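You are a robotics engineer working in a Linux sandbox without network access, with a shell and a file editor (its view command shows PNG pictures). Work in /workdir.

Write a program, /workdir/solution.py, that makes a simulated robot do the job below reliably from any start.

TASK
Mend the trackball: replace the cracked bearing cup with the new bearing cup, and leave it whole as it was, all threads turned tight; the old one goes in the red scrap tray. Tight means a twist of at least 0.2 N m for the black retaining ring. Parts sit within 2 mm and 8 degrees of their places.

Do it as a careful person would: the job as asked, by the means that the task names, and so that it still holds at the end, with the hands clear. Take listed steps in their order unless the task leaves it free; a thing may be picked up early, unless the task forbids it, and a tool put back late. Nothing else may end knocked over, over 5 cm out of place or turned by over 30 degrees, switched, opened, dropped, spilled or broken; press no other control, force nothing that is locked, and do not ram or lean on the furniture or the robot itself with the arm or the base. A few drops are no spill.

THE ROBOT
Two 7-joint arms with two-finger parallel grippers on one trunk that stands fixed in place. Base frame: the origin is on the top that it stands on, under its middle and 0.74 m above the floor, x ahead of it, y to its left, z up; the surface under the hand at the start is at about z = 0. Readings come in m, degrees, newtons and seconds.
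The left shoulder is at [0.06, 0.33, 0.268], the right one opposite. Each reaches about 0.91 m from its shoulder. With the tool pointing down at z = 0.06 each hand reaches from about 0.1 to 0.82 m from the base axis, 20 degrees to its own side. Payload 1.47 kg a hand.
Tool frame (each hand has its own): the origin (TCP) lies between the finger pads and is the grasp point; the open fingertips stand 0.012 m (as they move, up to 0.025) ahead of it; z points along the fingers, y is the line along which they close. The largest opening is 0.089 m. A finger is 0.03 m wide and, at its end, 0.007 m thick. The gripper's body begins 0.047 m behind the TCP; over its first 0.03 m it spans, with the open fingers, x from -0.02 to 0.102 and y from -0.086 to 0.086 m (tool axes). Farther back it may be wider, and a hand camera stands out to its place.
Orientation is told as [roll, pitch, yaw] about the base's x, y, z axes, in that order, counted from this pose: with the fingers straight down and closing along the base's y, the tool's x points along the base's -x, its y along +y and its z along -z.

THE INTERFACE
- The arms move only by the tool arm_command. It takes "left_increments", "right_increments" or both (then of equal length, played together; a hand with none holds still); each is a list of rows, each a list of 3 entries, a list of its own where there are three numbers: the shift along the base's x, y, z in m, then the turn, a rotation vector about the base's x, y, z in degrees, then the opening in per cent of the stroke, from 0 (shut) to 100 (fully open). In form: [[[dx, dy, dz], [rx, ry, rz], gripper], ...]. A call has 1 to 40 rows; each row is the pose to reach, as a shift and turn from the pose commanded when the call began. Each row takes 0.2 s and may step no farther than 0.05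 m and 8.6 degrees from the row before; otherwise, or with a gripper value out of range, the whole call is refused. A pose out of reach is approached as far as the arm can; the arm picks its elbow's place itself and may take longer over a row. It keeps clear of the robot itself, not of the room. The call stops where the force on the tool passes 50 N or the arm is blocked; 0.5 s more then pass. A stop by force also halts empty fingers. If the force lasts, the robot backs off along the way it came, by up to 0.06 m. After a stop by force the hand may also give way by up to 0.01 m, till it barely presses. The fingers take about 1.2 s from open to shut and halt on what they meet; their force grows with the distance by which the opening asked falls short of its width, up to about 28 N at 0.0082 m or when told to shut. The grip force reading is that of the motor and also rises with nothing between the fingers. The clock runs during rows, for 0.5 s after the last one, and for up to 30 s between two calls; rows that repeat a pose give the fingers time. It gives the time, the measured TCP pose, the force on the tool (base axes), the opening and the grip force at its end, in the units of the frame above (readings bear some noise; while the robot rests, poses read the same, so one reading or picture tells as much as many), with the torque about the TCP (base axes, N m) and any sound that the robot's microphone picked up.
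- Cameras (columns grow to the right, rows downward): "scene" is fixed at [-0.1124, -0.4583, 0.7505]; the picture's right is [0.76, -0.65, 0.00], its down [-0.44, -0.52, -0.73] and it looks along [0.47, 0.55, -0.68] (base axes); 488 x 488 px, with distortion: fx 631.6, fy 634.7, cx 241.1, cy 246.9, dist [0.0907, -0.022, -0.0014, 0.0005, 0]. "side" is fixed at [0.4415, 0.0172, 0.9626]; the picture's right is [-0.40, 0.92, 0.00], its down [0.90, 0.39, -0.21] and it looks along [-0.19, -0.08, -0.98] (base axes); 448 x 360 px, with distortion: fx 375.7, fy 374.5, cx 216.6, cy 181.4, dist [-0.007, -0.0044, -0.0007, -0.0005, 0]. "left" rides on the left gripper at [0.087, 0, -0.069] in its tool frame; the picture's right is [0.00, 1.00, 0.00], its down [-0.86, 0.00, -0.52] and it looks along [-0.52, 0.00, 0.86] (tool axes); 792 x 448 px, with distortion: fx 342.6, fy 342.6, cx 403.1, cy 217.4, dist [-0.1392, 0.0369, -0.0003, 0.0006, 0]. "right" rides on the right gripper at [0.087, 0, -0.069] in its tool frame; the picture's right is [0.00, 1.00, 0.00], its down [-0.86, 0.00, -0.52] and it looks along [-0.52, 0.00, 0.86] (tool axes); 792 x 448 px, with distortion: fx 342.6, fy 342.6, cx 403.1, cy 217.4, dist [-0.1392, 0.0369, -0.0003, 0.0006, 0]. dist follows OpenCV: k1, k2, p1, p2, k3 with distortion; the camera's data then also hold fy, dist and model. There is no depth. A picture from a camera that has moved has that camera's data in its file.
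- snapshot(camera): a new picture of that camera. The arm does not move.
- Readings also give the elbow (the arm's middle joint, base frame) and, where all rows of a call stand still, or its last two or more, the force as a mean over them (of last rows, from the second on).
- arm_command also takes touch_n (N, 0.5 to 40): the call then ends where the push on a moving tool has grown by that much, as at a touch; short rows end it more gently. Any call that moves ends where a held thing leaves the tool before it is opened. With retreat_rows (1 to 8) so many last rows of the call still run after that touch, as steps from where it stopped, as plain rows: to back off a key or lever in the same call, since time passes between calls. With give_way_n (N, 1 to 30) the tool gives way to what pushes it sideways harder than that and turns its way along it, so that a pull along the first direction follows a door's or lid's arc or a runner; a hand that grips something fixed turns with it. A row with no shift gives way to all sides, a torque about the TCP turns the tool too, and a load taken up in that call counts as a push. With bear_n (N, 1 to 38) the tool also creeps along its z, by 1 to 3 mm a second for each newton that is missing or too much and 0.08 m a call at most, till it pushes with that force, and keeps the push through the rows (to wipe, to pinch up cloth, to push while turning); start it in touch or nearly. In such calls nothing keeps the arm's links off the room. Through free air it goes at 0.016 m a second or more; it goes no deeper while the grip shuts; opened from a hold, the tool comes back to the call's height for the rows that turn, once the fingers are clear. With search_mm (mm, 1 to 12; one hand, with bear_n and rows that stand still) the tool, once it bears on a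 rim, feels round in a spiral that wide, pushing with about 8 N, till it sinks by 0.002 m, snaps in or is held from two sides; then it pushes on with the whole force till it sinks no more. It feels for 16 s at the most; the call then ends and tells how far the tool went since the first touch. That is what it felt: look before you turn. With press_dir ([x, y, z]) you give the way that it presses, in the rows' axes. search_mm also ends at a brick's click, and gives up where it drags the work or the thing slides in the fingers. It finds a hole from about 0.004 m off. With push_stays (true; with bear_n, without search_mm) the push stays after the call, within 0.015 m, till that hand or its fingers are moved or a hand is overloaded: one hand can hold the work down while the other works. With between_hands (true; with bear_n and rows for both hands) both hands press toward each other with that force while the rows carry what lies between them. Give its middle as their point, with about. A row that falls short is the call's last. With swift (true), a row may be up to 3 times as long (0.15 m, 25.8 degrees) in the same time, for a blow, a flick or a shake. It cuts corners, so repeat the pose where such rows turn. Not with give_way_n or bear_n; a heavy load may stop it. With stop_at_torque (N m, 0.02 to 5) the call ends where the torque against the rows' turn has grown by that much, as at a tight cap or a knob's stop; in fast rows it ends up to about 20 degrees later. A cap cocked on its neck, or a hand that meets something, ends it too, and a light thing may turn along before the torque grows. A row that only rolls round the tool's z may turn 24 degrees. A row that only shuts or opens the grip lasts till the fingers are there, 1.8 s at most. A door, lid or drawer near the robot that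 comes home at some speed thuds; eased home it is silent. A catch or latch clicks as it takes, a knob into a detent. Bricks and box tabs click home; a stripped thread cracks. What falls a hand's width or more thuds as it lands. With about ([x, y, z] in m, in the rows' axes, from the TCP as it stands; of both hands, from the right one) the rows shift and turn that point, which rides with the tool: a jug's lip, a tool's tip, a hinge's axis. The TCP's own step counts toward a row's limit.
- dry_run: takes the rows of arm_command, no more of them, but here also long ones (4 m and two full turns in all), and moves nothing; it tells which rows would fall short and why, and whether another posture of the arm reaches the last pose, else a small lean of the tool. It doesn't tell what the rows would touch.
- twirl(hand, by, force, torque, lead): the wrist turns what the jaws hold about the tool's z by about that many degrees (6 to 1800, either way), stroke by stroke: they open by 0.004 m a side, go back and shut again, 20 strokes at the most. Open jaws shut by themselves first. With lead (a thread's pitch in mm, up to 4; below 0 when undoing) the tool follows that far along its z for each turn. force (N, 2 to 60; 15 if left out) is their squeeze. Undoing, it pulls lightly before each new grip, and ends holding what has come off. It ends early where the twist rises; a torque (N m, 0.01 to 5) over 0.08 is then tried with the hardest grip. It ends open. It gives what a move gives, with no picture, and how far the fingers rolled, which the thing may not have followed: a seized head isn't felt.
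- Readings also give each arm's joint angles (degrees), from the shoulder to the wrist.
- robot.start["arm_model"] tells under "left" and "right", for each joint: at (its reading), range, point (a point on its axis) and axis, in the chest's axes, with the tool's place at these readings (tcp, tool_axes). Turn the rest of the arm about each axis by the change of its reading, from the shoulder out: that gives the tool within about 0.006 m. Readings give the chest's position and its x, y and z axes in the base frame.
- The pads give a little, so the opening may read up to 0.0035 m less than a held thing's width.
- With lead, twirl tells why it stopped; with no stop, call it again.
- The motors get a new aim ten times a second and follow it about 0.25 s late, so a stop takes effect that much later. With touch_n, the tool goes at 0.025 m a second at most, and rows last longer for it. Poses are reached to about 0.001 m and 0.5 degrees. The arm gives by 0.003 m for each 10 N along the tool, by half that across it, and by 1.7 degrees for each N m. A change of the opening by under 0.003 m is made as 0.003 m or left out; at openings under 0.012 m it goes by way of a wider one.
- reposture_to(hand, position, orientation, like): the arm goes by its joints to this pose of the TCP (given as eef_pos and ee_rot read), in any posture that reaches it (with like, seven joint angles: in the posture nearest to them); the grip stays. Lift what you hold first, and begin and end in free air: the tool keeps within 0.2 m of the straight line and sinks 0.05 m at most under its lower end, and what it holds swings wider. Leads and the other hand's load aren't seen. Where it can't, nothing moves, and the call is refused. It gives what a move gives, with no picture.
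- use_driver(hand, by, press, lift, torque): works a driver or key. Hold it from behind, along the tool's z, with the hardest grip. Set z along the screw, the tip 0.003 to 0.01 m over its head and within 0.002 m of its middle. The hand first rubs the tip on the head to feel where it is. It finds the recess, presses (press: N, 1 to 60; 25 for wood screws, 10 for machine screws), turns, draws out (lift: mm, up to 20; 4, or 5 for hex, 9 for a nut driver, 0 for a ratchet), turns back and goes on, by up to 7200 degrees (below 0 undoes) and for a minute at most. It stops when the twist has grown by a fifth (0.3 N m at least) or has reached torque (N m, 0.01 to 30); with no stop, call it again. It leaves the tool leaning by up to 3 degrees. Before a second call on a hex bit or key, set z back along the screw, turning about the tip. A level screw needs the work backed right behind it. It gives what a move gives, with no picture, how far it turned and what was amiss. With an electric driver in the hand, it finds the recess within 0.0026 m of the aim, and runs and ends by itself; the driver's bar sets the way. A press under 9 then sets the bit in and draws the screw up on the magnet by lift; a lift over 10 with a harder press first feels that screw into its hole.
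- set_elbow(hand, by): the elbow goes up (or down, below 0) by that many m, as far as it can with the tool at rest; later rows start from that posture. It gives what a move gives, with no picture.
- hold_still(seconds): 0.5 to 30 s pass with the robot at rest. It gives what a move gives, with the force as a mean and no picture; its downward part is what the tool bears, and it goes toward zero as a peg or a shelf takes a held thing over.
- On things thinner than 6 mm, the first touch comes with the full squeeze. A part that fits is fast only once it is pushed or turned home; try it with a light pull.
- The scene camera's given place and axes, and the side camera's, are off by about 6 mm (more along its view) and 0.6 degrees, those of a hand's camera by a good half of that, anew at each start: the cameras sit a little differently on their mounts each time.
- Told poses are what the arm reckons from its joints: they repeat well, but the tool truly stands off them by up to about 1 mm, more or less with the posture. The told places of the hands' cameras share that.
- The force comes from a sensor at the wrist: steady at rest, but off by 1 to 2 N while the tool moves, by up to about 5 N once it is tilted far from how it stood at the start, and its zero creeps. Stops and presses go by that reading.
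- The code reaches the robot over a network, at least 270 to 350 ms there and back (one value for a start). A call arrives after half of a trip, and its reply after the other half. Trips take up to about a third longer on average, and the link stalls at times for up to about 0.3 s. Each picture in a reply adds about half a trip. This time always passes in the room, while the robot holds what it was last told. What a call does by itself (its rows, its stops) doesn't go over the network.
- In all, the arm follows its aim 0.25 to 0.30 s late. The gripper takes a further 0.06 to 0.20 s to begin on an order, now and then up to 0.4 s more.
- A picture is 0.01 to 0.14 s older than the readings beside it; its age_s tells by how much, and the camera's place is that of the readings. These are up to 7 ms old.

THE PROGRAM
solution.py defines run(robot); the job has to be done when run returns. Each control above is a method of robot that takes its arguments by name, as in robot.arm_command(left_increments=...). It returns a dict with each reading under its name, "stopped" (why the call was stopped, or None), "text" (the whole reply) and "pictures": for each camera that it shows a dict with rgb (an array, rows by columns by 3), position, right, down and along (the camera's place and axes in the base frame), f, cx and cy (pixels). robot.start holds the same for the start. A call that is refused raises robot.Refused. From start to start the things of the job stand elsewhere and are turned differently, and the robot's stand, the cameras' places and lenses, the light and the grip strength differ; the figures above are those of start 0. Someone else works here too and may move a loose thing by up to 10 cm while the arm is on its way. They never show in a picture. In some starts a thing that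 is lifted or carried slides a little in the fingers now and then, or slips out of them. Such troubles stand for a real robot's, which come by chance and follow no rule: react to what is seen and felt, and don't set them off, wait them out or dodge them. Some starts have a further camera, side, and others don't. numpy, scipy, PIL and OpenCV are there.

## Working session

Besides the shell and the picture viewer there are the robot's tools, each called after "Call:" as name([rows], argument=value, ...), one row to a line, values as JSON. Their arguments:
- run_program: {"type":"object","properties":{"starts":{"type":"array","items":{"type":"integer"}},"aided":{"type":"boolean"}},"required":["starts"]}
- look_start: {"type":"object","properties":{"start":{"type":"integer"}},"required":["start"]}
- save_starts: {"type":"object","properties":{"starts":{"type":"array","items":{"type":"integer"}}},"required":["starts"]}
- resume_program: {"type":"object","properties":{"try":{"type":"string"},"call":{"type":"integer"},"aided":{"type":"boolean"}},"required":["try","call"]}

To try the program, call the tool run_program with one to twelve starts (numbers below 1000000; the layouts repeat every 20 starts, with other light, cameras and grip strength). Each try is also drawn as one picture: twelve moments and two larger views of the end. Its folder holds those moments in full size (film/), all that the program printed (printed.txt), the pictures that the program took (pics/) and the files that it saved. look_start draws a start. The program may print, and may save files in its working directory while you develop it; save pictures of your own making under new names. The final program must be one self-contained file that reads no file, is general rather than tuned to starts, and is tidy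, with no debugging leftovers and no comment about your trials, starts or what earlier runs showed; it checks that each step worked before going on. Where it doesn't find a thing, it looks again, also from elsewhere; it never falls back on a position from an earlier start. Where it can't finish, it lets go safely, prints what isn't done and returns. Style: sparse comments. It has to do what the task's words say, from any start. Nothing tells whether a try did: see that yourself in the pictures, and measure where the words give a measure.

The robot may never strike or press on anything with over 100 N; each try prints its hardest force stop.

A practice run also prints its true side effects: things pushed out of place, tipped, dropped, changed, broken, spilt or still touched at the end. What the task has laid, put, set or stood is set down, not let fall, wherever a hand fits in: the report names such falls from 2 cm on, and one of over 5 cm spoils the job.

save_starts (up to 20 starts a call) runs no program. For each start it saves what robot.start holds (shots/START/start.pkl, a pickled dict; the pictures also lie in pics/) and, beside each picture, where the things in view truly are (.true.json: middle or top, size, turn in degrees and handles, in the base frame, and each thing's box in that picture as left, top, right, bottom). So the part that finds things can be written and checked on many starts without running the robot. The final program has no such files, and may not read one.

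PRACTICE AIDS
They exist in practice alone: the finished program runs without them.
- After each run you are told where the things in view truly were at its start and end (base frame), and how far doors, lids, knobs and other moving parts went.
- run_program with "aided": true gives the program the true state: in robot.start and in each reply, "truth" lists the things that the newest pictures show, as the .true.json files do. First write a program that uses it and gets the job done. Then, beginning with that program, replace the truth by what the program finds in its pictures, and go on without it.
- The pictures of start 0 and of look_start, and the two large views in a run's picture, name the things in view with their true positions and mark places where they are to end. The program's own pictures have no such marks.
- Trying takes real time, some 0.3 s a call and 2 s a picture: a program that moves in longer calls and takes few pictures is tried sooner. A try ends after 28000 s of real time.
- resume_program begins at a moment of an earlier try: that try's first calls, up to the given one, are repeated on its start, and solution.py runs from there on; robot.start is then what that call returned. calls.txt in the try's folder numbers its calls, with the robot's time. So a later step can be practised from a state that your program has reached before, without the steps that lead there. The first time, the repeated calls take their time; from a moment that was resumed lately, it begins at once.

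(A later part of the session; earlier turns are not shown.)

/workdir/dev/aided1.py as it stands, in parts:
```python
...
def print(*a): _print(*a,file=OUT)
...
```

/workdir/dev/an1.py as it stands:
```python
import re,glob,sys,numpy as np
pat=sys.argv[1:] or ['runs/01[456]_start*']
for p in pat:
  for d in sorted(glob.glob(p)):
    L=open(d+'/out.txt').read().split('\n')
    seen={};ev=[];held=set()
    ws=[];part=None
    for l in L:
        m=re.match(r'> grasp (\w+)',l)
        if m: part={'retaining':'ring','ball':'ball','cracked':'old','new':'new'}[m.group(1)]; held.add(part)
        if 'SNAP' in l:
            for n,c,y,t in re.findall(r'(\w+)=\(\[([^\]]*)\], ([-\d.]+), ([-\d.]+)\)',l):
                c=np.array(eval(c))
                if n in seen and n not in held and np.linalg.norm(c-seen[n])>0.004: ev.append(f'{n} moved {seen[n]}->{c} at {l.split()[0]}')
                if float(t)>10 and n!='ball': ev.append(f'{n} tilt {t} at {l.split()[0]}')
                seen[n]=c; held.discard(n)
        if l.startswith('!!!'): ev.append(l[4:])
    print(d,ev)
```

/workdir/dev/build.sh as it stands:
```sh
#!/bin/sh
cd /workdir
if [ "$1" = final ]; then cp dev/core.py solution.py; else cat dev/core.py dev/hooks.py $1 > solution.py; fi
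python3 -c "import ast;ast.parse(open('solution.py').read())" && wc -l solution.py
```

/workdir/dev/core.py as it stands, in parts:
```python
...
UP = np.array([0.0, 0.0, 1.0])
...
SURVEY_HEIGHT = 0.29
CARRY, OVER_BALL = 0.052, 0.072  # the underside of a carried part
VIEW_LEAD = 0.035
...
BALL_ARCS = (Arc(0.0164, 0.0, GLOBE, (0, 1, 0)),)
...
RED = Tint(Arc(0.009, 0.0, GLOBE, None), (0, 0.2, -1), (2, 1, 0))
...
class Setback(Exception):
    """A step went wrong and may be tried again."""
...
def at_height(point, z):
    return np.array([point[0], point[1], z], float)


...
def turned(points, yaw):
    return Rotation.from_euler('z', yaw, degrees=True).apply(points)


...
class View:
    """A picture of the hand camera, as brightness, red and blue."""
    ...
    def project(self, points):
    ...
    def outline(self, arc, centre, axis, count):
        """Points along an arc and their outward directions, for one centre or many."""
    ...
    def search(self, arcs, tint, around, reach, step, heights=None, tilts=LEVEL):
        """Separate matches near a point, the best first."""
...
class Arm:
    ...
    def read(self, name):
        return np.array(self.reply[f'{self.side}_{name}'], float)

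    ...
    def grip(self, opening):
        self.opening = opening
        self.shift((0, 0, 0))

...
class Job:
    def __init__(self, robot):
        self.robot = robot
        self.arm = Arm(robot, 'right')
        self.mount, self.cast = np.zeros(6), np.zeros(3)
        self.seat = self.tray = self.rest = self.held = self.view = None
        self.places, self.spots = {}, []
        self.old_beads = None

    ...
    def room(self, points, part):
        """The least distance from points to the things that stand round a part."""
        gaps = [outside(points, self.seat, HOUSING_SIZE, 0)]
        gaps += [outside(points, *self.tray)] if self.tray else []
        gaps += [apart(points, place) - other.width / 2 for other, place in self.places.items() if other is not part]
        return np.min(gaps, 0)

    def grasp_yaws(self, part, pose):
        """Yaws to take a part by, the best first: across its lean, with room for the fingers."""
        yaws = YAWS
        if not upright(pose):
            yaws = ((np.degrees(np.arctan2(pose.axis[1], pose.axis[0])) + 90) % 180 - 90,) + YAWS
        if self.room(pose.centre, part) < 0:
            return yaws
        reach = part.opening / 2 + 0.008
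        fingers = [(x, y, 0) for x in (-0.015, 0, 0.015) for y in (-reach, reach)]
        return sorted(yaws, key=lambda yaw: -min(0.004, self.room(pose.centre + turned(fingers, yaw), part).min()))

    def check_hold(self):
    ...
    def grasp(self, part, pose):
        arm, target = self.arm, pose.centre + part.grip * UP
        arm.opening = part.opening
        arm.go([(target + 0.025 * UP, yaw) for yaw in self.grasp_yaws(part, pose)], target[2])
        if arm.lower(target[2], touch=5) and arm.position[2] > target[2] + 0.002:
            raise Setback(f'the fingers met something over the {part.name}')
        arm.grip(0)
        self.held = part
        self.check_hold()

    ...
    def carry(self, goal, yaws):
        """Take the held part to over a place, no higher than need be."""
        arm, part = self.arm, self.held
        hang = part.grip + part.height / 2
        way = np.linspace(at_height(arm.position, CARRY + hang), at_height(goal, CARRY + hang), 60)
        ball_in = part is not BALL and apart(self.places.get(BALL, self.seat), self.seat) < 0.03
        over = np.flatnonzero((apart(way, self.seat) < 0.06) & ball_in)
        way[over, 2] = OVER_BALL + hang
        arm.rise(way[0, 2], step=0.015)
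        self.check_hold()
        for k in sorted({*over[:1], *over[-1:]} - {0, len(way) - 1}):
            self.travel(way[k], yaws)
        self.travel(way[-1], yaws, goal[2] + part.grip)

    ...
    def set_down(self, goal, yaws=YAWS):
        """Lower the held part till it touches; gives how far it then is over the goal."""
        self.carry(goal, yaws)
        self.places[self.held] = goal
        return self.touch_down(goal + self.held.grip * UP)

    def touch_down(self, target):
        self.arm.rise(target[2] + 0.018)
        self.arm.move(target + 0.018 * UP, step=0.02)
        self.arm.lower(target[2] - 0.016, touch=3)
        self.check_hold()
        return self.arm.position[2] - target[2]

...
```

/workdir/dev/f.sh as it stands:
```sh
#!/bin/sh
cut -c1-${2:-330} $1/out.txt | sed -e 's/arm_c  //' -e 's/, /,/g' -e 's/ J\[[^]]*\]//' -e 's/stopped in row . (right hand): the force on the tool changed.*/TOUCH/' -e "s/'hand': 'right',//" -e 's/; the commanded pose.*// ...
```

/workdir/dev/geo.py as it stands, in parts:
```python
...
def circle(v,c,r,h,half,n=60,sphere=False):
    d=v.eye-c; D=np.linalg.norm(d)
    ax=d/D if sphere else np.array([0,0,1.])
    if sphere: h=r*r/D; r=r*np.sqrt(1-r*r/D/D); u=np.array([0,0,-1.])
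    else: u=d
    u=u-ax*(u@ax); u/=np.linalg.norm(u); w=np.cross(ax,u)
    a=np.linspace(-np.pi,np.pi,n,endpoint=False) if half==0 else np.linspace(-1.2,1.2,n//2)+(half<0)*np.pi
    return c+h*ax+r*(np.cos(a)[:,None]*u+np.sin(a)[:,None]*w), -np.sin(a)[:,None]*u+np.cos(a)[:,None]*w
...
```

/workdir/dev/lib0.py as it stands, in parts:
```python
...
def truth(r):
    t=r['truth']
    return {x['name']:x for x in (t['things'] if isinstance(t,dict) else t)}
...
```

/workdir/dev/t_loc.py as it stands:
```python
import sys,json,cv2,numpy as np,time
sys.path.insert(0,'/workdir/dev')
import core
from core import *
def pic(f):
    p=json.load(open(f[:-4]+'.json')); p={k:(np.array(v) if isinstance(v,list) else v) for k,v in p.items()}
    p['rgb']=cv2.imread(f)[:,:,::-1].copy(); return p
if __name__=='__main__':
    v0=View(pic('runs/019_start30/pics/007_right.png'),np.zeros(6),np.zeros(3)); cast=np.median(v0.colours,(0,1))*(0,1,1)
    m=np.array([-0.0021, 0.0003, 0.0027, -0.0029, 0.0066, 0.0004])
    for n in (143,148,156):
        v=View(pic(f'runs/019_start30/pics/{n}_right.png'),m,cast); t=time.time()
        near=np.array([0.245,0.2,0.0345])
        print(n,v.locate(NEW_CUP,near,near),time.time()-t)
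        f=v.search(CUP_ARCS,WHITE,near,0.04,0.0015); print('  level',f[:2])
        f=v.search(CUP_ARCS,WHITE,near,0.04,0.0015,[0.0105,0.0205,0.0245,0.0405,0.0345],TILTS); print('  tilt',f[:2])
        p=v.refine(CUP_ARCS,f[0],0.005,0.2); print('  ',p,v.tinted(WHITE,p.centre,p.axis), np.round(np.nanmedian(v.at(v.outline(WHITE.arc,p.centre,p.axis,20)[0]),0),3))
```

```bash
cd /workdir && python3 - <<'E'
s=open('dev/core.py').read()
def rep(a,b):
    global s
    assert s.count(a)==1,(s.count(a),a)
    s=s.replace(a,b)
rep("CARRY, OVER_BALL = 0.052, 0.072","CARRY, OVER_BALL = 0.060, 0.080")
rep("        self.places, self.spots = {}, []\n","        self.places, self.spots, self.snags = {}, [], []\n        self.sag = 0.0\n")
rep('''        if self.room(pose.centre, part) < 0:
            return yaws
        reach = part.opening / 2 + 0.008
        fingers = [(x, y, 0) for x in (-0.015, 0, 0.015) for y in (-reach, reach)]
        return sorted(yaws, key=lambda yaw: -min(0.004, self.room(pose.centre + turned(fingers, yaw), part).min()))
''','''        if self.room(pose.centre, part) > 0:
            reach = part.opening / 2 + 0.008
            fingers = [(x, y, 0) for x in (-0.015, 0, 0.015) for y in (-reach, reach)]
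            yaws = sorted(yaws, key=lambda yaw: -min(0.004, self.room(pose.centre + turned(fingers, yaw), part).min()))
        return sorted(yaws, key=lambda yaw: sum(abs(yaw - snag) < 40 for snag in self.snags))
''')
rep('''            raise Setback(f'the fingers met something over the {part.name}')
        arm.grip(0)
        self.held = part
''','''            self.snags.append(arm.yaw)
            raise Setback(f'the fingers met something over the {part.name}')
        arm.grip(0)
        self.held, self.snags = part, []
        self.sag = np.linalg.norm(pose.axis[:2]) * part.width / 3
''')
rep("        hang = part.grip + part.height / 2\n","        hang = part.grip + part.height / 2 + self.sag\n")
rep("        return self.touch_down(goal + self.held.grip * UP)\n","        return self.touch_down(goal + (self.held.grip + self.sag) * UP)\n")
open('dev/core.py','w').write(s)
E
dev/build.sh
```

```text
854 solution.py
```

Call:
run_program(starts=[60,61,62,63,64,65,66,67,68,69,70,71], aided=true)

```text
start 60: the program ran to its end; ended at 318 s after 171 calls; force stops 0; side effects: none; picture: runs/023_start60/film.png
truly, at the start (base frame, m): new bearing cup middle [0.399, -0.155, 0.021], turned 105.0 degrees; red ball middle [0.295, 0.0, 0.049], turned -90.0 degrees; black retaining ring middle [0.295, 0.0, 0.043], turned -90.0 degrees; cracked bearing cup middle [0.295, 0.0, 0.035], turned -90.0 degrees; scrap tray top [0.282, -0.185, 0.014], turned -132.0 degrees; trackball housing middle [0.295, 0.0, 0.024], turned -90.0 degrees; leaflet middle [0.597, 0.002, 0.133], turned -94.0 degrees; blue kit board middle [0.305, 0.0, 0.009], turned -90.0 degrees; red scrap tray middle [0.282, -0.185, 0.019], turned -132.0 degrees
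truly, at the end (base frame, m): new bearing cup middle [0.295, 0.0, 0.035], turned 29.0 degrees; red ball middle [0.295, 0.0, 0.049], turned -90.0 degrees; black retaining ring middle [0.295, 0.0, 0.043], turned -93.0 degrees; cracked bearing cup middle [0.283, -0.188, 0.025], turned -89.0 degrees; scrap tray top [0.282, -0.185, 0.014], turned -132.0 degrees; trackball housing middle [0.295, 0.0, 0.024], turned -91.0 degrees; blue kit board middle [0.305, 0.0, 0.009], turned -90.0 degrees; red scrap tray middle [0.282, -0.185, 0.019], turned -132.0 degrees; leaflet middle [0.597, 0.002, 0.133], turned -94.0 degrees
The trackball is mended.

start 61: the program ran to its end; ended at 332 s after 180 calls; force stops 0; side effects: none; picture: runs/023_start61/film.png
truly, at the start (base frame, m): new bearing cup middle [0.293, -0.099, 0.021], turned -54.0 degrees; red ball middle [0.245, 0.1, 0.049], turned -90.0 degrees; black retaining ring middle [0.245, 0.1, 0.043], turned -90.0 degrees; scrap tray top [0.2, -0.105, 0.014], turned -90.0 degrees; leaflet middle [0.52, 0.155, 0.133], turned -88.0 degrees; trackball housing middle [0.245, 0.1, 0.024], turned -90.0 degrees; blue kit board middle [0.255, 0.1, 0.009], turned -90.0 degrees; red scrap tray middle [0.2, -0.105, 0.019], turned -90.0 degrees
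truly, at the end (base frame, m): new bearing cup middle [0.245, 0.1, 0.035], turned -92.0 degrees; red ball middle [0.245, 0.1, 0.049], turned -89.0 degrees; black retaining ring middle [0.245, 0.1, 0.043], turned -92.0 degrees; cracked bearing cup middle [0.201, -0.105, 0.025], turned -89.0 degrees; scrap tray top [0.2, -0.105, 0.014], turned -90.0 degrees; trackball housing middle [0.245, 0.1, 0.024], turned -90.0 degrees; blue kit board middle [0.255, 0.1, 0.009], turned -90.0 degrees; red scrap tray middle [0.2, -0.105, 0.019], turned -90.0 degrees; leaflet middle [0.52, 0.155, 0.133], turned -88.0 degrees
The trackball is mended.

start 62: the program ran to its end; ended at 330 s after 178 calls; force stops 0; side effects: none; picture: runs/023_start62/film.png
truly, at the start (base frame, m): new bearing cup middle [0.344, -0.148, 0.021], turned -146.0 degrees; red ball middle [0.295, 0.05, 0.049], turned -90.0 degrees; black retaining ring middle [0.295, 0.05, 0.043], turned -90.0 degrees; scrap tray top [0.25, -0.155, 0.014], turned -90.0 degrees; leaflet middle [0.555, -0.057, 0.133], turned -90.0 degrees; trackball housing middle [0.295, 0.05, 0.024], turned -90.0 degrees; blue kit board middle [0.305, 0.05, 0.009], turned -90.0 degrees; red scrap tray middle [0.25, -0.155, 0.019], turned -90.0 degrees
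truly, at the end (base frame, m): new bearing cup middle [0.295, 0.05, 0.035], turned 156.0 degrees; red ball middle [0.295, 0.05, 0.049], turned -94.0 degrees; black retaining ring middle [0.295, 0.05, 0.043], turned -91.0 degrees; cracked bearing cup middle [0.252, -0.155, 0.025], turned -90.0 degrees; scrap tray top [0.25, -0.155, 0.014], turned -90.0 degrees; trackball housing middle [0.295, 0.05, 0.024], turned -91.0 degrees; blue kit board middle [0.305, 0.05, 0.009], turned -90.0 degrees; red scrap tray middle [0.25, -0.155, 0.019], turned -90.0 degrees; leaflet middle [0.555, -0.057, 0.133], turned -90.0 degrees; second keyboard half middle [0.248, 0.687, 0.021], turned -90.0 degrees
The trackball is mended.

start 63: the program ran to its end; ended at 317 s after 172 calls; force stops 0; side effects: none; picture: runs/023_start63/film.png
truly, at the start (base frame, m): new bearing cup middle [0.403, -0.05, 0.021], turned -68.0 degrees; red ball middle [0.295, 0.1, 0.049], turned -90.0 degrees; black retaining ring middle [0.295, 0.1, 0.043], turned -90.0 degrees; cracked bearing cup middle [0.295, 0.1, 0.035], turned -90.0 degrees; scrap tray top [0.25, -0.105, 0.014], turned -90.0 degrees; leaflet middle [0.558, 0.041, 0.133], turned -91.0 degrees; red scrap tray middle [0.25, -0.105, 0.019], turned -90.0 degrees; trackball housing middle [0.295, 0.1, 0.024], turned -90.0 degrees; blue kit board middle [0.305, 0.1, 0.009], turned -90.0 degrees
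truly, at the end (base frame, m): new bearing cup middle [0.295, 0.1, 0.035], turned -98.0 degrees; red ball middle [0.295, 0.1, 0.049], turned -91.0 degrees; black retaining ring middle [0.295, 0.1, 0.043], turned -97.0 degrees; cracked bearing cup middle [0.25, -0.105, 0.025], turned -83.0 degrees; scrap tray top [0.25, -0.105, 0.014], turned -90.0 degrees; trackball housing middle [0.295, 0.1, 0.024], turned -91.0 degrees; red scrap tray middle [0.25, -0.105, 0.019], turned -90.0 degrees; blue kit board middle [0.305, 0.1, 0.009], turned -90.0 degrees; leaflet middle [0.558, 0.041, 0.133], turned -91.0 degrees; second keyboard half middle [0.248, 0.737, 0.021], turned -90.0 degrees
The trackball is mended.

start 64: the program ran to its end; ended at 313 s after 172 calls; force stops 0; side effects: none; picture: runs/023_start64/film.png
truly, at the start (base frame, m): new bearing cup middle [0.285, -0.059, 0.021], turned -90.0 degrees; red ball middle [0.245, 0.15, 0.049], turned -90.0 degrees; black retaining ring middle [0.245, 0.15, 0.043], turned -90.0 degrees; scrap tray top [0.2, -0.055, 0.014], turned -90.0 degrees; leaflet middle [0.537, 0.117, 0.133], turned -96.0 degrees; trackball housing middle [0.245, 0.15, 0.024], turned -90.0 degrees; blue kit board middle [0.255, 0.15, 0.009], turned -90.0 degrees; red scrap tray middle [0.2, -0.055, 0.019], turned -90.0 degrees
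truly, at the end (base frame, m): new bearing cup middle [0.245, 0.15, 0.035], turned -92.0 degrees; red ball middle [0.245, 0.15, 0.049], turned -91.0 degrees; black retaining ring middle [0.245, 0.15, 0.043], turned -93.0 degrees; cracked bearing cup middle [0.2, -0.054, 0.025], turned -89.0 degrees; scrap tray top [0.2, -0.055, 0.014], turned -90.0 degrees; red scrap tray middle [0.2, -0.055, 0.019], turned -90.0 degrees; trackball housing middle [0.245, 0.15, 0.024], turned -91.0 degrees; blue kit board middle [0.255, 0.15, 0.009], turned -90.0 degrees; leaflet middle [0.537, 0.117, 0.133], turned -96.0 degrees
The trackball is mended.

start 65: the program ran to its end; ended at 321 s after 170 calls; force stops 0; side effects: none; picture: runs/023_start65/film.png
truly, at the start (base frame, m): new bearing cup middle [0.302, -0.06, 0.021], turned -46.0 degrees; red ball middle [0.245, 0.1, 0.049], turned -90.0 degrees; black retaining ring middle [0.245, 0.1, 0.043], turned -90.0 degrees; scrap tray top [0.2, -0.105, 0.014], turned -90.0 degrees; leaflet middle [0.558, 0.002, 0.133], turned -89.0 degrees; trackball housing middle [0.245, 0.1, 0.024], turned -90.0 degrees; blue kit board middle [0.255, 0.1, 0.009], turned -90.0 degrees; red scrap tray middle [0.2, -0.105, 0.019], turned -90.0 degrees
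truly, at the end (base frame, m): new bearing cup middle [0.245, 0.101, 0.035], turned -91.0 degrees; red ball middle [0.245, 0.101, 0.049], turned -91.0 degrees; black retaining ring middle [0.245, 0.1, 0.043], turned -85.0 degrees; cracked bearing cup middle [0.201, -0.105, 0.025], turned -89.0 degrees; scrap tray top [0.2, -0.105, 0.014], turned -90.0 degrees; trackball housing middle [0.245, 0.1, 0.024], turned -91.0 degrees; blue kit board middle [0.255, 0.1, 0.009], turned -90.0 degrees; red scrap tray middle [0.2, -0.105, 0.019], turned -90.0 degrees; leaflet middle [0.558, 0.002, 0.133], turned -89.0 degrees
The trackball is mended.

start 66: the program ran to its end; ended at 380 s after 189 calls; force stops 0; side effects: none; picture: runs/023_start66/film.png
truly, at the start (base frame, m): new bearing cup middle [0.428, -0.028, 0.018], turned -179.0 degrees; red ball middle [0.295, 0.05, 0.049], turned -90.0 degrees; black retaining ring middle [0.295, 0.05, 0.043], turned -90.0 degrees; cracked bearing cup middle [0.295, 0.05, 0.035], turned -90.0 degrees; scrap tray top [0.269, -0.093, 0.014], turned -52.0 degrees; trackball housing middle [0.295, 0.05, 0.024], turned -90.0 degrees; leaflet middle [0.587, -0.051, 0.133], turned -89.0 degrees; blue kit board middle [0.305, 0.05, 0.009], turned -90.0 degrees; red scrap tray middle [0.269, -0.093, 0.019], turned -52.0 degrees
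truly, at the end (base frame, m): new bearing cup middle [0.295, 0.05, 0.035], turned 148.0 degrees; red ball middle [0.295, 0.05, 0.049], turned -90.0 degrees; black retaining ring middle [0.295, 0.05, 0.043], turned -62.0 degrees; cracked bearing cup middle [0.269, -0.093, 0.025], turned -89.0 degrees; scrap tray top [0.269, -0.093, 0.014], turned -52.0 degrees; trackball housing middle [0.295, 0.05, 0.024], turned -91.0 degrees; blue kit board middle [0.305, 0.05, 0.009], turned -90.0 degrees; red scrap tray middle [0.269, -0.093, 0.019], turned -52.0 degrees; leaflet middle [0.587, -0.051, 0.133], turned -89.0 degrees; second keyboard half middle [0.248, 0.687, 0.021], turned -90.0 degrees
The trackball is mended.

start 67: the program ran to its end; ended at 328 s after 177 calls; force stops 0; side effects: none; picture: runs/023_start67/film.png
truly, at the start (base frame, m): new bearing cup middle [0.314, -0.121, 0.021], turned 137.0 degrees; red ball middle [0.245, 0.0, 0.049], turned -90.0 degrees; black retaining ring middle [0.245, 0.0, 0.043], turned -90.0 degrees; scrap tray top [0.2, -0.205, 0.014], turned -90.0 degrees; leaflet middle [0.517, -0.035, 0.133], turned -84.0 degrees; red scrap tray middle [0.2, -0.205, 0.019], turned -90.0 degrees; trackball housing middle [0.245, 0.0, 0.024], turned -90.0 degrees; blue kit board middle [0.255, 0.0, 0.009], turned -90.0 degrees
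truly, at the end (base frame, m): new bearing cup middle [0.244, 0.001, 0.035], turned 148.0 degrees; red ball middle [0.244, 0.001, 0.049], turned -86.0 degrees; black retaining ring middle [0.245, 0.0, 0.043], turned -100.0 degrees; cracked bearing cup middle [0.21, -0.183, 0.025], turned -90.0 degrees; scrap tray top [0.2, -0.205, 0.014], turned -90.0 degrees; trackball housing middle [0.245, 0.0, 0.024], turned -91.0 degrees; blue kit board middle [0.255, 0.0, 0.009], turned -90.0 degrees; leaflet middle [0.517, -0.035, 0.133], turned -84.0 degrees; red scrap tray middle [0.2, -0.205, 0.019], turned -90.0 degrees
The trackball is mended.

start 68: the program ran to its end; ended at 334 s after 174 calls; force stops 0; side effects: none; picture: runs/023_start68/film.png
truly, at the start (base frame, m): new bearing cup middle [0.308, -0.086, 0.021], turned -21.0 degrees; red ball middle [0.245, 0.1, 0.049], turned -90.0 degrees; black retaining ring middle [0.245, 0.1, 0.043], turned -90.0 degrees; cracked bearing cup middle [0.245, 0.1, 0.035], turned -90.0 degrees; scrap tray top [0.194, -0.05, 0.014], turned -62.0 degrees; leaflet middle [0.529, 0.054, 0.133], turned -87.0 degrees; trackball housing middle [0.245, 0.1, 0.024], turned -90.0 degrees; blue kit board middle [0.255, 0.1, 0.009], turned -90.0 degrees; red scrap tray middle [0.194, -0.05, 0.019], turned -62.0 degrees
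truly, at the end (base frame, m): new bearing cup middle [0.245, 0.1, 0.035], turned -85.0 degrees; red ball middle [0.245, 0.1, 0.049], turned -91.0 degrees; black retaining ring middle [0.245, 0.1, 0.043], turned -92.0 degrees; cracked bearing cup middle [0.194, -0.051, 0.025], turned -89.0 degrees; scrap tray top [0.194, -0.05, 0.014], turned -62.0 degrees; trackball housing middle [0.245, 0.1, 0.024], turned -91.0 degrees; red scrap tray middle [0.194, -0.05, 0.019], turned -62.0 degrees; blue kit board middle [0.255, 0.1, 0.009], turned -90.0 degrees; leaflet middle [0.529, 0.054, 0.133], turned -87.0 degrees
The trackball is mended.

start 69: the program ran to its end; ended at 303 s after 170 calls; force stops 0; side effects: none; picture: runs/023_start69/film.png
truly, at the start (base frame, m): new bearing cup middle [0.385, -0.058, 0.021], turned -106.0 degrees; red ball middle [0.295, 0.05, 0.049], turned -90.0 degrees; black retaining ring middle [0.295, 0.05, 0.043], turned -90.0 degrees; scrap tray top [0.25, -0.082, 0.014], turned -167.0 degrees; leaflet middle [0.598, 0.07, 0.133], turned -91.0 degrees; trackball housing middle [0.295, 0.05, 0.024], turned -90.0 degrees; blue kit board middle [0.305, 0.05, 0.009], turned -90.0 degrees; red scrap tray middle [0.25, -0.082, 0.019], turned -167.0 degrees
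truly, at the end (base frame, m): new bearing cup middle [0.295, 0.05, 0.035], turned -91.0 degrees; red ball middle [0.295, 0.05, 0.049], turned -89.0 degrees; black retaining ring middle [0.295, 0.05, 0.043], turned -91.0 degrees; cracked bearing cup middle [0.251, -0.083, 0.025], turned -89.0 degrees; scrap tray top [0.25, -0.082, 0.014], turned -167.0 degrees; trackball housing middle [0.295, 0.05, 0.024], turned -91.0 degrees; blue kit board middle [0.305, 0.05, 0.009], turned -90.0 degrees; red scrap tray middle [0.25, -0.082, 0.019], turned -167.0 degrees; leaflet middle [0.598, 0.07, 0.133], turned -91.0 degrees; second keyboard half middle [0.248, 0.687, 0.021], turned -90.0 degrees
The trackball is mended.

start 70: the program ran to its end; ended at 337 s after 182 calls; force stops 0; side effects: none; picture: runs/023_start70/film.png
truly, at the start (base frame, m): new bearing cup middle [0.321, -0.019, 0.021], turned -53.0 degrees; red ball middle [0.245, 0.2, 0.049], turned -90.0 degrees; black retaining ring middle [0.245, 0.2, 0.043], turned -90.0 degrees; scrap tray top [0.2, -0.005, 0.014], turned -90.0 degrees; leaflet middle [0.54, 0.223, 0.133], turned -91.0 degrees; red scrap tray middle [0.2, -0.005, 0.019], turned -90.0 degrees; trackball housing middle [0.245, 0.2, 0.024], turned -90.0 degrees; blue kit board middle [0.255, 0.2, 0.009], turned -90.0 degrees
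truly, at the end (base frame, m): new bearing cup middle [0.245, 0.2, 0.035], turned -90.0 degrees; red ball middle [0.245, 0.2, 0.049], turned -94.0 degrees; black retaining ring middle [0.245, 0.2, 0.043], turned -93.0 degrees; cracked bearing cup middle [0.202, -0.005, 0.025], turned -89.0 degrees; scrap tray top [0.2, -0.005, 0.014], turned -90.0 degrees; red scrap tray middle [0.2, -0.005, 0.019], turned -90.0 degrees; trackball housing middle [0.245, 0.2, 0.024], turned -91.0 degrees; blue kit board middle [0.255, 0.2, 0.009], turned -90.0 degrees; leaflet middle [0.54, 0.223, 0.133], turned -91.0 degrees
The trackball is mended.

start 71: the program ran to its end; ended at 324 s after 171 calls; force stops 0; side effects: none; picture: runs/023_start71/film.png
truly, at the start (base frame, m): new bearing cup middle [0.29, -0.025, 0.021], turned -117.0 degrees; red ball middle [0.245, 0.15, 0.049], turned -90.0 degrees; black retaining ring middle [0.245, 0.15, 0.043], turned -90.0 degrees; scrap tray top [0.2, -0.055, 0.014], turned -90.0 degrees; leaflet middle [0.527, 0.152, 0.133], turned -79.0 degrees; trackball housing middle [0.245, 0.15, 0.024], turned -90.0 degrees; blue kit board middle [0.255, 0.15, 0.009], turned -90.0 degrees; red scrap tray middle [0.2, -0.055, 0.019], turned -90.0 degrees
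truly, at the end (base frame, m): new bearing cup middle [0.245, 0.151, 0.035], turned -90.0 degrees; red ball middle [0.245, 0.151, 0.049], turned -91.0 degrees; black retaining ring middle [0.245, 0.15, 0.043], turned -69.0 degrees; cracked bearing cup middle [0.202, -0.057, 0.025], turned -89.0 degrees; scrap tray top [0.2, -0.055, 0.014], turned -90.0 degrees; red scrap tray middle [0.2, -0.055, 0.019], turned -90.0 degrees; trackball housing middle [0.245, 0.15, 0.024], turned -91.0 degrees; blue kit board middle [0.255, 0.15, 0.009], turned -90.0 degrees; leaflet middle [0.527, 0.152, 0.133], turned -79.0 degrees
The trackball is mended.
```

```bash
cd /workdir && for s in 66 71 65; do echo == $s; grep -o "ring=([^)]*)" runs/023_start$s/out.txt | tr '\n' ' '; echo; grep "twirl" runs/023_start$s/out.txt | sed 's/ J\[[^]]*\]//' | cut -c1-330; done; echo; python3 dev/an1.py 'runs/023_start*' | tail -30; grep -h "twirl.*1080" runs/023_*/out.txt | sed 's/.*fingers rolled//' | cut -c1-100
```

```text
== 66
ring=([0.295, 0.05, 0.043], -90.0, 0) ring=([0.364, -0.057, 0.023], 90.0, 0) ring=([0.295, 0.05, 0.047], 120.0, 0) ring=([0.295, 0.05, 0.043], -62.0, 0) 
  #41 twirl {'hand': 'right', 'by': -720, 'force': 30, 'torque': 1.0, 'lead': np.float64(-2.0)} t130.4 p[0.2946, 0.0493, 0.0645] r[0.1, -0.1, 39.8] F[0.0, 0.2, -0.2] w0.0584 g27.4 fingers rolled: -580.0 strokes: 4 stopped: it has come off its thread and is still held
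  #175 twirl {'hand': 'right', 'by': 1080, 'force': 30, 'torque': 0.4, 'lead': np.float64(2.0)} t359.2 p[0.2953, 0.0505, 0.0569] r[-0.1, -0.3, -137.3] F[0.0, 0.0, -0.3] w0.0728 g0.0 fingers rolled: 548.0 strokes: 5 stopped: the twist at the wrist rose to the torque asked for
== 71
ring=([0.245, 0.15, 0.043], -90.0, 0) ring=([0.311, 0.042, 0.023], 89.0, 0) ring=([0.245, 0.15, 0.047], 113.0, 0) ring=([0.245, 0.15, 0.043], -69.0, 0) 
  #38 twirl {'hand': 'right', 'by': -720, 'force': 30, 'torque': 1.0, 'lead': np.float64(-2.0)} t100.7 p[0.2439, 0.1497, 0.066] r[-0.5, -0.5, 79.8] F[0.0, -0.2, -0.1] w0.0584 g26.9 fingers rolled: -620.0 strokes: 4 stopped: it has come off its thread and is still held
  #157 twirl {'hand': 'right', 'by': 1080, 'force': 30, 'torque': 0.4, 'lead': np.float64(2.0)} t304.0 p[0.2439, 0.1502, 0.0571] r[0.0, -0.2, -143.7] F[-0.1, 0.1, 0.4] w0.0716 g0.1 fingers rolled: 549.0 strokes: 5 stopped: the twist at the wrist rose to the torque asked for
== 65
ring=([0.245, 0.1, 0.043], -90.0, 0) ring=([0.271, 0.295, 0.023], 96.0, 0) ring=([0.245, 0.1, 0.047], 97.0, 0) ring=([0.245, 0.1, 0.043], -85.0, 0) 
  #38 twirl {'hand': 'right', 'by': -720, 'force': 30, 'torque': 1.0, 'lead': np.float64(-2.0)} t100.5 p[0.2452, 0.1, 0.0642] r[-0.1, 0.0, 80.1] F[-0.1, 0.0, -0.2] w0.0583 g26.1 fingers rolled: -620.0 strokes: 4 stopped: it has come off its thread and is still held
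  #156 twirl {'hand': 'right', 'by': 1080, 'force': 30, 'torque': 0.4, 'lead': np.float64(2.0)} t300.9 p[0.2455, 0.1001, 0.0556] r[-0.2, -0.2, -139.0] F[-0.1, -0.1, -0.1] w0.072 g0.1 fingers rolled: 531.0 strokes: 5 stopped: the twist at the wrist rose to the torque asked for

runs/023_start60 []
runs/023_start61 ['ball moved [0.285 0.225 0.029]->[0.289 0.226 0.032] at #68', 'ball moved [0.289 0.226 0.032]->[0.282 0.225 0.03 ] at #72']
runs/023_start62 ['ball moved [0.335 0.175 0.029]->[0.34  0.175 0.032] at #68', 'ball moved [0.34  0.175 0.032]->[0.333 0.175 0.03 ] at #72']
runs/023_start63 []
runs/023_start64 []
runs/023_start65 []
runs/023_start66 ['new tilt 25 at #6']
runs/023_start67 ['ball moved [0.285 0.125 0.029]->[0.291 0.126 0.032] at #67', 'ball moved [0.291 0.126 0.032]->[0.281 0.126 0.031] at #71', 'ball moved [0.281 0.126 0.031]->[0.285 0.125 0.029] at #76']
runs/023_start68 []
runs/023_start69 []
runs/023_start70 []
runs/023_start71 []
: 549.0 strokes: 5 stopped: the twist at the wrist rose to the torque asked for
: 533.0 strokes: 5 stopped: the twist at the wrist rose to the torque asked for
: 538.0 strokes: 5 stopped: the twist at the wrist rose to the torque asked for
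: 548.0 strokes: 5 stopped: the twist at the wrist rose to the torque asked for
: 531.0 strokes: 5 stopped: the twist at the wrist rose to the torque asked for
: 531.0 strokes: 5 stopped: the twist at the wrist rose to the torque asked for
: 548.0 strokes: 5 stopped: the twist at the wrist rose to the torque asked for
: 529.0 strokes: 5 stopped: the twist at the wrist rose to the torque asked for
: 538.0 strokes: 5 stopped: the twist at the wrist rose to the torque asked for
: 538.0 strokes: 5 stopped: the twist at the wrist rose to the torque asked for
: 528.0 strokes: 5 stopped: the twist at the wrist rose to the torque asked for
: 549.0 strokes: 5 stopped: the twist at the wrist rose to the torque asked for
```

```bash
cd /workdir && n=$(grep -n "> screw_ring_on" runs/023_start71/out.txt | cut -d: -f1); dev/f.sh runs/023_start71 230 | sed -n "$((n)),$((n+45))p"; grep "locate new" runs/023_start66/out.txt;  grep -o "new=([^)]*)" runs/023_start66/out.txt | tr '\n' ' '
```

```text
> screw_ring_on
> find retaining ring
  #133 t227.9 p[0.345,0.0425,0.0998] r[0.1,0.1,0.0] F[-0.1,-0.3,0.1] w0.0436 g0.1
  #134 SNAP
= locate retaining ring -> Pose([0.3099,0.0429,0.023] tilt [0.0,0.0] q 0.90)
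= find retaining ring -> Pose([0.3099,0.0429,0.023] tilt [0.0,0.0] q 0.90)
> grasp retaining ring Pose([0.3099,0.0429,0.023] tilt [0.0,0.0] q 0.90)
  #136 t231.1 p[0.3094,0.0425,0.0609] r[-0.1,0.1,-30.1] F[0.0,-0.7,0.4] w0.0704 g0.0
  #137 arm_c {'touch_n': 5} t233.3 p[0.3096,0.0428,0.0359] r[-0.1,0.1,-30.1] F[-0.2,-0.5,0.6] w0.0704 g0.2
  #138 t235.8 p[0.3096,0.0429,0.0362] r[0.0,0.1,-30.1] F[-0.3,-0.5,0.7] w0.0584 g27.2
> press_home 0.0038
> set_down [0.2441,0.1505,0.0468] [0,-30,30]
  #139 t237.7 p[0.31,0.0434,0.0866] r[0.0,0.1,-30.1] F[0.2,-0.4,0.1] w0.0584 g27.8
  #141 t239.9 p[0.2746,0.0997,0.1065] r[0.0,-0.1,-0.1] F[0.0,-0.2,0.2] w0.058 g26.0
  #143 t241.8 p[0.2445,0.1507,0.1057] r[0.0,-0.1,-0.2] F[0.3,-0.1,0.5] w0.058 g26.2
  #144 t243.3 p[0.2438,0.1501,0.0776] r[-0.1,0.0,0.2] F[0.1,-0.1,-0.1] w0.058 g26.3
  #145 arm_c {'touch_n': 3} t245.3 p[0.2437,0.1504,0.0594] r[-0.1,0.0,0.2] F[0.1,-0.8,0.8] w0.058 g25.8 TOUCH
= set_down -> -0.0004
  #146 arm_c {'bear_n': 6} t247.2 p[0.2437,0.1504,0.0594] r[-0.1,0.0,0.3] F[-0.4,-2.9,5.0] w0.058 g26.4
  #147 t249.6 p[0.2437,0.1504,0.0594] r[-0.1,0.0,0.3] F[0.3,-0.2,0.3] w0.07 g0.0
  #148 t251.1 p[0.244,0.15,0.0983] r[-0.1,0.0,0.3] F[0.2,0.0,0.2] w0.07 g0.2
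  #150 t252.8 p[0.2799,0.1503,0.0981] r[-0.1,0.0,-0.3] F[0.1,-0.1,0.3] w0.07 g0.1
  #151 SNAP ring=([0.245,0.15,0.047],113.0,0)
= locate retaining ring -> Pose([0.2442,0.1503,0.0468] tilt [-0.0,0.0] q 0.74)
= press_home -> Pose([0.2442,0.1503,0.0468] tilt [-0.0,0.0] q 0.74)
> grasp retaining ring Pose([0.2442,0.1503,0.0468] tilt [-0.0,0.0] q 0.74)
  #153 t255.6 p[0.2437,0.1504,0.0847] r[0.4,0.0,0.1] F[0.0,-0.1,0.2] w0.07 g0.0
  #154 arm_c {'touch_n': 5} t257.7 p[0.2436,0.1505,0.06] r[0.4,0.1,0.1] F[-0.2,0.0,0.4] w0.07 g0.1
  #155 t259.6 p[0.2437,0.1502,0.0602] r[0.3,0.1,0.1] F[0.0,0.1,0.6] w0.058 g27.9
  #156 arm_c {'bear_n': 6} t261.6 p[0.2437,0.1502,0.0602] r[0.4,0.0,0.2] F[-0.8,-2.9,5.1] w0.058 g28.1
  #157 twirl {'by': 1080,'force': 30,'torque': 0.4,'lead': np.float64(2.0)} t304.0 p[0.2439,0.1502,0.0571] r[0.0,-0.2,-143.7] F[-0.1,0.1,0.4] w0.0716 g0.1 fingers rolled: 549
  #158 t305.6 p[0.2439,0.1502,0.0571] r[0.0,-0.2,-143.7] F[0.0,0.0,0.5] w0.0756 g0.0
  #159 t307.1 p[0.2439,0.1502,0.0998] r[0.0,-0.2,-143.6] F[-0.1,0.0,0.6] w0.0756 g0.1
  #161 t312.1 p[0.279,0.1505,0.0995] r[-0.1,0.1,-0.1] F[0.0,0.1,0.2] w0.0756 g0.0
  #162 SNAP new=([0.245,0.151,0.035],-90.0,0) ball=([0.245,0.151,0.049],-91.0,1) ring=([0.245,0.15,0.043],-69.0,0) house=([0.245,0.15,0.024],-91.0,0)
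= locate retaining ring -> Pose([0.2441,0.1506,0.043] tilt [-0.0,0.0] q 0.74)
> check_scrap
  #164 t315.7 p[0.2404,0.1106,0.2902] r[0.1,-0.2,-0.1] F[0.0,0.0,0.3] w0.0756 g0.1
  #165 SNAP
= tray -> [[0.2011,-0.0565,0.014],[0.114,0.086],90]
> find cracked cup
  #167 t319.1 p[0.236,-0.0567,0.1001] r[0.1,0.0,-0.1] F[0.0,0.1,0.7] w0.0756 g0.1
  #168 SNAP
= locate cracked cup -> Pose([0.2015,-0.0567,0.0245] tilt [-0.0,0.0] q 0.78)
= find cracked cup -> Pose([0.2015,-0.0567,0.0245] tilt [-0.0,0.0] q 0.78)
> recover
= locate new cup -> None
= locate new cup -> Pose([0.4275, -0.0277, 0.0177] tilt [24.0, -0.0] q 0.81)
= locate new cup -> Pose([0.4278, -0.0279, 0.0176] tilt [24.0, -0.0] q 0.85)
= locate new cup -> Pose([0.2644, 0.2065, 0.0205] tilt [-0.0, 0.0] q 0.89)
= locate new cup -> Pose([0.2643, 0.2063, 0.0205] tilt [-0.0, 0.0] q 0.87)
= locate new cup -> Pose([0.2942, 0.0508, 0.0345] tilt [-0.0, 0.0] q 0.78)
new=([0.428, -0.028, 0.018], -179.0, 25) new=([0.265, 0.206, 0.021], -178.0, 0) new=([0.295, 0.05, 0.035], 150.0, 0) new=([0.295, 0.05, 0.035], 148.0, 0) 
```

```bash
cd /workdir && for s in 61 62 67; do n=$(grep -n "> take_ball_out" runs/023_start$s/out.txt | cut -d: -f1); dev/f.sh runs/023_start$s 200 | sed -n "$((n+4)),$((n+36))p" | sed '/scrap_old/,$d' | grep -v "^> \|= find"; echo; done
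```

```text
= locate ball -> Pose([0.2457,0.0997,0.049] tilt [0.0,0.0] q 0.68)
  #56 t122.6 p[0.2445,0.0992,0.0957] r[-0.1,0.0,0.1] F[0.3,-0.1,-0.3] w0.0433 g0.1
  #57 arm_c {'touch_n': 5} t124.7 p[0.2451,0.0997,0.0709] r[-0.1,0.1,0.1] F[0.0,0.0,-0.2] w0.0433 g0.0
  #58 t126.7 p[0.2451,0.0995,0.071] r[-0.1,0.1,0.1] F[0.2,-0.1,-0.1] w0.034 g28.2
  #59 t128.2 p[0.245,0.0992,0.0984] r[-0.1,0.0,0.1] F[-0.1,0.2,-0.8] w0.034 g27.9
  #61 t130.7 p[0.2848,0.2247,0.0985] r[-0.1,0.0,0.1] F[0.2,0.3,-0.5] w0.034 g27.2
  #62 t132.2 p[0.2853,0.2252,0.069] r[-0.1,0.0,0.1] F[0.2,-0.1,-0.4] w0.034 g27.3
  #63 arm_c {'touch_n': 3} t134.2 p[0.2851,0.2252,0.0506] r[-0.1,0.0,0.1] F[0.4,-0.3,0.5] w0.034 g27.8 stopped in row 1 (right hand): the force on the tool change
= set_down -> 0.0001
  #64 SNAP ball=([0.285,0.225,0.029],-89.0,1) old=([0.245,0.099,0.035],-89.0,0)
  #65 t136.1 p[0.2856,0.2254,0.0684] r[-0.1,0.1,0.1] F[0.0,0.2,-0.6] w0.034 g28.4
  #66 t137.4 p[0.29,0.2252,0.0681] r[-0.1,0.1,0.1] F[0.4,-0.1,-0.7] w0.034 g27.7
  #67 arm_c {'touch_n': 3} t139.3 p[0.2897,0.2256,0.0534] r[0.4,0.1,0.1] F[-0.5,0.0,0.0] w0.034 g28.3 TOUCH
  #68 SNAP ball=([0.289,0.226,0.032],-89.0,1)
  #69 t141.2 p[0.2906,0.2254,0.0685] r[0.4,0.1,0.1] F[0.1,-0.3,-0.4] w0.034 g27.7
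  #70 t142.7 p[0.2823,0.225,0.0685] r[0.0,-0.2,0.1] F[0.3,0.3,-0.4] w0.034 g27.8
  #71 arm_c {'touch_n': 3} t144.5 p[0.2826,0.2253,0.0525] r[0.0,-0.2,0.2] F[0.6,0.3,0.4] w0.034 g28.0 TOUCH
  #72 SNAP ball=([0.282,0.225,0.03],-89.0,1)
  #73 t146.9 p[0.2827,0.2253,0.0523] r[0.0,-0.2,0.1] F[0.4,0.1,0.0] w0.0437 g0.1
  #74 t148.4 p[0.2826,0.2245,0.1001] r[-0.1,0.0,0.1] F[0.4,0.2,-0.1] w0.0437 g0.0
  #76 t150.2 p[0.3204,0.2246,0.1003] r[-0.1,0.0,0.1] F[0.2,0.1,0.0] w0.0437 g0.2
  #77 SNAP ball=([0.285,0.225,0.029],-88.0,15)
= locate ball -> Pose([0.2851,0.2249,0.029] tilt [0.0,0.0] q 0.98)
= park -> Pose([0.2851,0.2249,0.029] tilt [0.0,0.0] q 0.98)

= locate ball -> Pose([0.2955,0.05,0.049] tilt [0.0,0.0] q 0.73)
  #56 t123.6 p[0.2938,0.0503,0.0956] r[0.1,-0.1,-0.1] F[-0.1,0.1,0.0] w0.0433 g0.0
  #57 arm_c {'touch_n': 5} t125.7 p[0.2945,0.0503,0.0705] r[0.1,-0.1,-0.1] F[0.1,0.2,0.0] w0.0433 g0.0
  #58 t127.6 p[0.2945,0.0503,0.0707] r[0.1,-0.1,-0.1] F[0.1,-0.2,0.4] w0.034 g27.9
  #59 t129.1 p[0.2946,0.0506,0.0987] r[0.1,-0.1,-0.1] F[0.1,0.0,-0.3] w0.034 g27.7
  #61 t131.6 p[0.3356,0.1749,0.0984] r[0.1,0.0,0.4] F[0.3,0.2,-0.3] w0.034 g28.0
  #62 t133.0 p[0.3356,0.1748,0.0683] r[0.0,0.0,0.4] F[0.2,0.2,-0.4] w0.034 g27.8
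  #63 arm_c {'touch_n': 3} t135.0 p[0.3351,0.1749,0.0506] r[0.1,0.1,0.3] F[-0.3,0.3,0.7] w0.034 g28.0 stopped in row 1 (right hand): the force on the tool chang
= set_down -> 0.0001
  #64 SNAP ball=([0.335,0.175,0.029],-89.0,1)
  #65 t136.8 p[0.3353,0.1753,0.0689] r[0.1,0.0,0.4] F[-0.1,0.1,0.2] w0.034 g28.1
  #66 t138.1 p[0.3395,0.1749,0.0682] r[0.1,0.0,0.4] F[0.0,0.3,-0.1] w0.034 g27.5
  #67 arm_c {'touch_n': 3} t140.0 p[0.3393,0.1751,0.0532] r[0.0,0.1,0.4] F[-0.4,-0.2,0.9] w0.034 g28.0 stopped in row 1 (right hand): the force on the tool chan
  #68 SNAP ball=([0.34,0.175,0.032],-89.0,1)
  #69 t141.9 p[0.3399,0.1752,0.0683] r[-0.2,0.2,0.4] F[0.0,0.1,-0.3] w0.034 g28.0
  #70 t143.3 p[0.3324,0.1748,0.0688] r[0.1,-0.1,0.3] F[0.3,0.2,-0.1] w0.034 g28.0
  #71 arm_c {'touch_n': 3} t145.3 p[0.3334,0.1751,0.0509] r[0.1,-0.1,0.3] F[1.2,-0.1,0.7] w0.034 g27.7 stopped in row 1 (right hand): the force on the tool chan
  #72 SNAP ball=([0.333,0.175,0.03],-89.0,1)
  #73 t147.5 p[0.332,0.1746,0.0512] r[0.1,-0.1,0.3] F[0.1,0.0,0.4] w0.0435 g0.1
  #74 t149.0 p[0.3321,0.1753,0.1] r[0.2,-0.1,0.3] F[0.1,0.2,-0.1] w0.0435 g0.0
  #76 t150.8 p[0.3694,0.1747,0.0997] r[-0.2,0.2,-0.1] F[0.0,0.1,0.1] w0.0435 g0.1
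  #77 SNAP ball=([0.335,0.175,0.029],-94.0,11)
= locate ball -> Pose([0.3352,0.1752,0.029] tilt [0.0,0.0] q 0.92)
= park -> Pose([0.3352,0.1752,0.029] tilt [0.0,0.0] q 0.92)

= locate ball -> Pose([0.2446,0.0009,0.049] tilt [0.0,0.0] q 0.67)
  #55 t121.3 p[0.2436,0.0003,0.0955] r[0.0,-0.1,0.1] F[-0.3,-0.2,0.1] w0.0432 g0.0
  #56 arm_c {'touch_n': 5} t123.5 p[0.2437,0.0005,0.0703] r[0.0,-0.1,0.1] F[-0.2,0.1,-0.1] w0.0432 g0.0
  #57 t125.4 p[0.2438,0.0007,0.0706] r[0.0,-0.1,0.1] F[-0.3,0.3,-0.1] w0.034 g27.8
  #58 t126.9 p[0.2439,0.0008,0.0989] r[0.0,-0.1,0.1] F[0.2,-0.5,-0.6] w0.034 g27.5
  #60 t129.4 p[0.284,0.1259,0.0979] r[0.0,-0.1,0.1] F[0.1,-0.2,-0.4] w0.034 g27.9
  #61 t131.0 p[0.2839,0.1262,0.0685] r[0.0,-0.1,0.1] F[0.0,0.0,-0.4] w0.034 g28.0
  #62 arm_c {'touch_n': 3} t133.1 p[0.2836,0.1258,0.048] r[0.0,-0.1,0.1] F[-0.3,-0.2,0.5] w0.034 g27.5 stopped in row 1 (right hand): the force on the tool chan
= set_down -> -0.0025
  #63 SNAP ball=([0.285,0.125,0.029],-90.0,0)
  #64 t135.0 p[0.2834,0.1261,0.0687] r[0.0,-0.1,0.1] F[-0.4,-0.1,-0.3] w0.034 g27.8
  #65 t136.4 p[0.2895,0.1259,0.0682] r[0.0,-0.1,0.1] F[0.0,0.4,-0.4] w0.034 g28.0
  #66 arm_c {'touch_n': 3} t138.4 p[0.2893,0.1264,0.0515] r[0.0,0.0,0.1] F[-0.8,-0.4,0.9] w0.034 g27.9 stopped in row 1 (right hand): the force on the tool chan
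  #67 SNAP ball=([0.291,0.126,0.032],-90.0,0)
  #68 t140.3 p[0.2897,0.1259,0.0682] r[0.0,-0.1,0.1] F[-0.1,-0.3,-0.4] w0.034 g28.5
  #69 t141.6 p[0.2803,0.1261,0.069] r[-0.1,0.5,0.1] F[-0.1,0.1,-0.4] w0.034 g27.2
  #70 arm_c {'touch_n': 3} t143.6 p[0.28,0.1269,0.0503] r[-0.1,0.5,0.1] F[0.8,-0.2,-0.3] w0.034 g27.8 stopped in row 1 (right hand): the force on the tool chang
  #71 SNAP ball=([0.281,0.126,0.031],-90.0,1)
  #72 t145.9 p[0.2796,0.1261,0.0506] r[-0.1,0.5,0.1] F[-0.1,0.0,-0.1] w0.0432 g0.0
  #73 t147.4 p[0.2792,0.1265,0.1006] r[-0.1,0.5,0.1] F[0.0,-0.2,-0.1] w0.0432 g0.0
  #75 t149.3 p[0.3188,0.1254,0.1002] r[0.0,-0.2,0.1] F[-0.2,-0.2,-0.3] w0.0432 g0.0
  #76 SNAP ball=([0.285,0.125,0.029],-85.0,33)
= locate ball -> Pose([0.2836,0.1261,0.029] tilt [0.0,0.0] q 0.93)
= park -> Pose([0.2836,0.1261,0.029] tilt [0.0,0.0] q 0.93)
```

```bash
cd /workdir && cat > /tmp/t4.py <<'E'
import sys,glob,re; sys.path.insert(0,'/workdir/dev')
from t_loc import *
def cases(pat):
  for run in sorted(glob.glob(pat)):
    txt=open(run+'/out.txt').read()
    m=np.array(eval(re.search(r'= mount (\[.*?\])',txt).group(1)))
    H=np.array(eval(re.search(r'house=\((\[.*?\])',txt).group(1)))
    fs=sorted(glob.glob(run+'/pics/*_right.png'))[1:]
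    v0=View(pic(fs[0]),np.zeros(6),np.zeros(3)); cast=np.median(v0.colours,(0,1))*(0,1,1)
    k=-1;truth={};last=''
    for l in txt.split('\n'):
        if ' SNAP' in l:
            k+=1
            for a,b in re.findall(r'(\w+)=\((\[.*?\])',l): truth[a]=np.array(eval(b))
            if 'touch_n' in last and ' w0.03' in last:
                yield fs[k],View(pic(fs[k]),m,cast),truth['ball'],at_height(H+(0.04,0.125,0),0.029),np.array(eval(re.search(r' p(\[.*?\])',last).group(1)))
        elif l.startswith('  #'): last=l
if __name__=='__main__':
  ims=[]
  for f,v,t,goal,p in cases('runs/023_*'):
    seen=v.search(BALL_ARCS, RED, goal + 0.002 * UP, 0.018, 0.0008)
    print(f[5:-10],np.round(1000*(t-goal),1),np.round(1000*(seen[0].centre-goal),1),round(seen[0].quality,2))
    im=cv2.resize(v.picture['rgb'][:,:,::-1],None,fx=1.5,fy=1.5)
    for c,col in ((t,(0,255,0)),(seen[0].centre,(0,255,255))):
        for q in v.project(v.outline(BALL_ARCS[0],c,UP,60)[0]): cv2.circle(im,tuple(int(x) for x in (q+.5)*1.5),1,col,-1)
    c=((v.project(goal)+.5)*1.5).astype(int); ims.append(im[c[1]-120:c[1]+120,c[0]-130:c[0]+130])
  ims+= [0*ims[0]]*(-len(ims)%6)
  cv2.imwrite('v/d2.png',np.vstack([np.hstack(ims[i:i+6]) for i in range(0,len(ims),6)]))
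E
python3 /tmp/t4.py
```

```text
023_start60/pics/079 [0. 0. 0.] [-2.  -2.8  2. ] 0.68
023_start61/pics/078 [0. 0. 0.] [-5.2 -2.8  2. ] 0.7
023_start61/pics/083 [4. 1. 3.] [ 7.6 -0.4  2. ] 0.79
023_start61/pics/088 [-3.  0.  1.] [-2.   0.4  2. ] 0.78
023_start62/pics/078 [0. 0. 0.] [-4.4 -2.   2. ] 0.73
023_start62/pics/083 [5. 0. 3.] [8.4 0.4 2. ] 0.76
023_start62/pics/087 [-2.  0.  1.] [-1.2  1.2  2. ] 0.74
023_start63/pics/079 [0. 0. 0.] [-0.4 -0.4  2. ] 0.7
023_start64/pics/078 [0. 0. 0.] [ 0.4 -0.4  2. ] 0.77
023_start65/pics/078 [0. 1. 0.] [1.2 1.2 2. ] 0.7
023_start66/pics/081 [0. 0. 0.] [-2.   1.2  2. ] 0.74
023_start67/pics/077 [0. 0. 0.] [-6.8  3.6  2. ] 0.69
023_start67/pics/082 [6. 1. 3.] [3.6 3.6 2. ] 0.71
023_start67/pics/087 [-4.  1.  2.] [-2.8  1.2  2. ] 0.74
023_start68/pics/081 [0. 0. 0.] [-0.4 -1.2  2. ] 0.8
023_start69/pics/078 [0. 0. 0.] [-0.4 -2.   2. ] 0.72
023_start70/pics/084 [ 1. -1.  0.] [ 2.  -0.4  2. ] 0.83
023_start71/pics/078 [0. 0. 0.] [-1.2  0.4  2. ] 0.78
```

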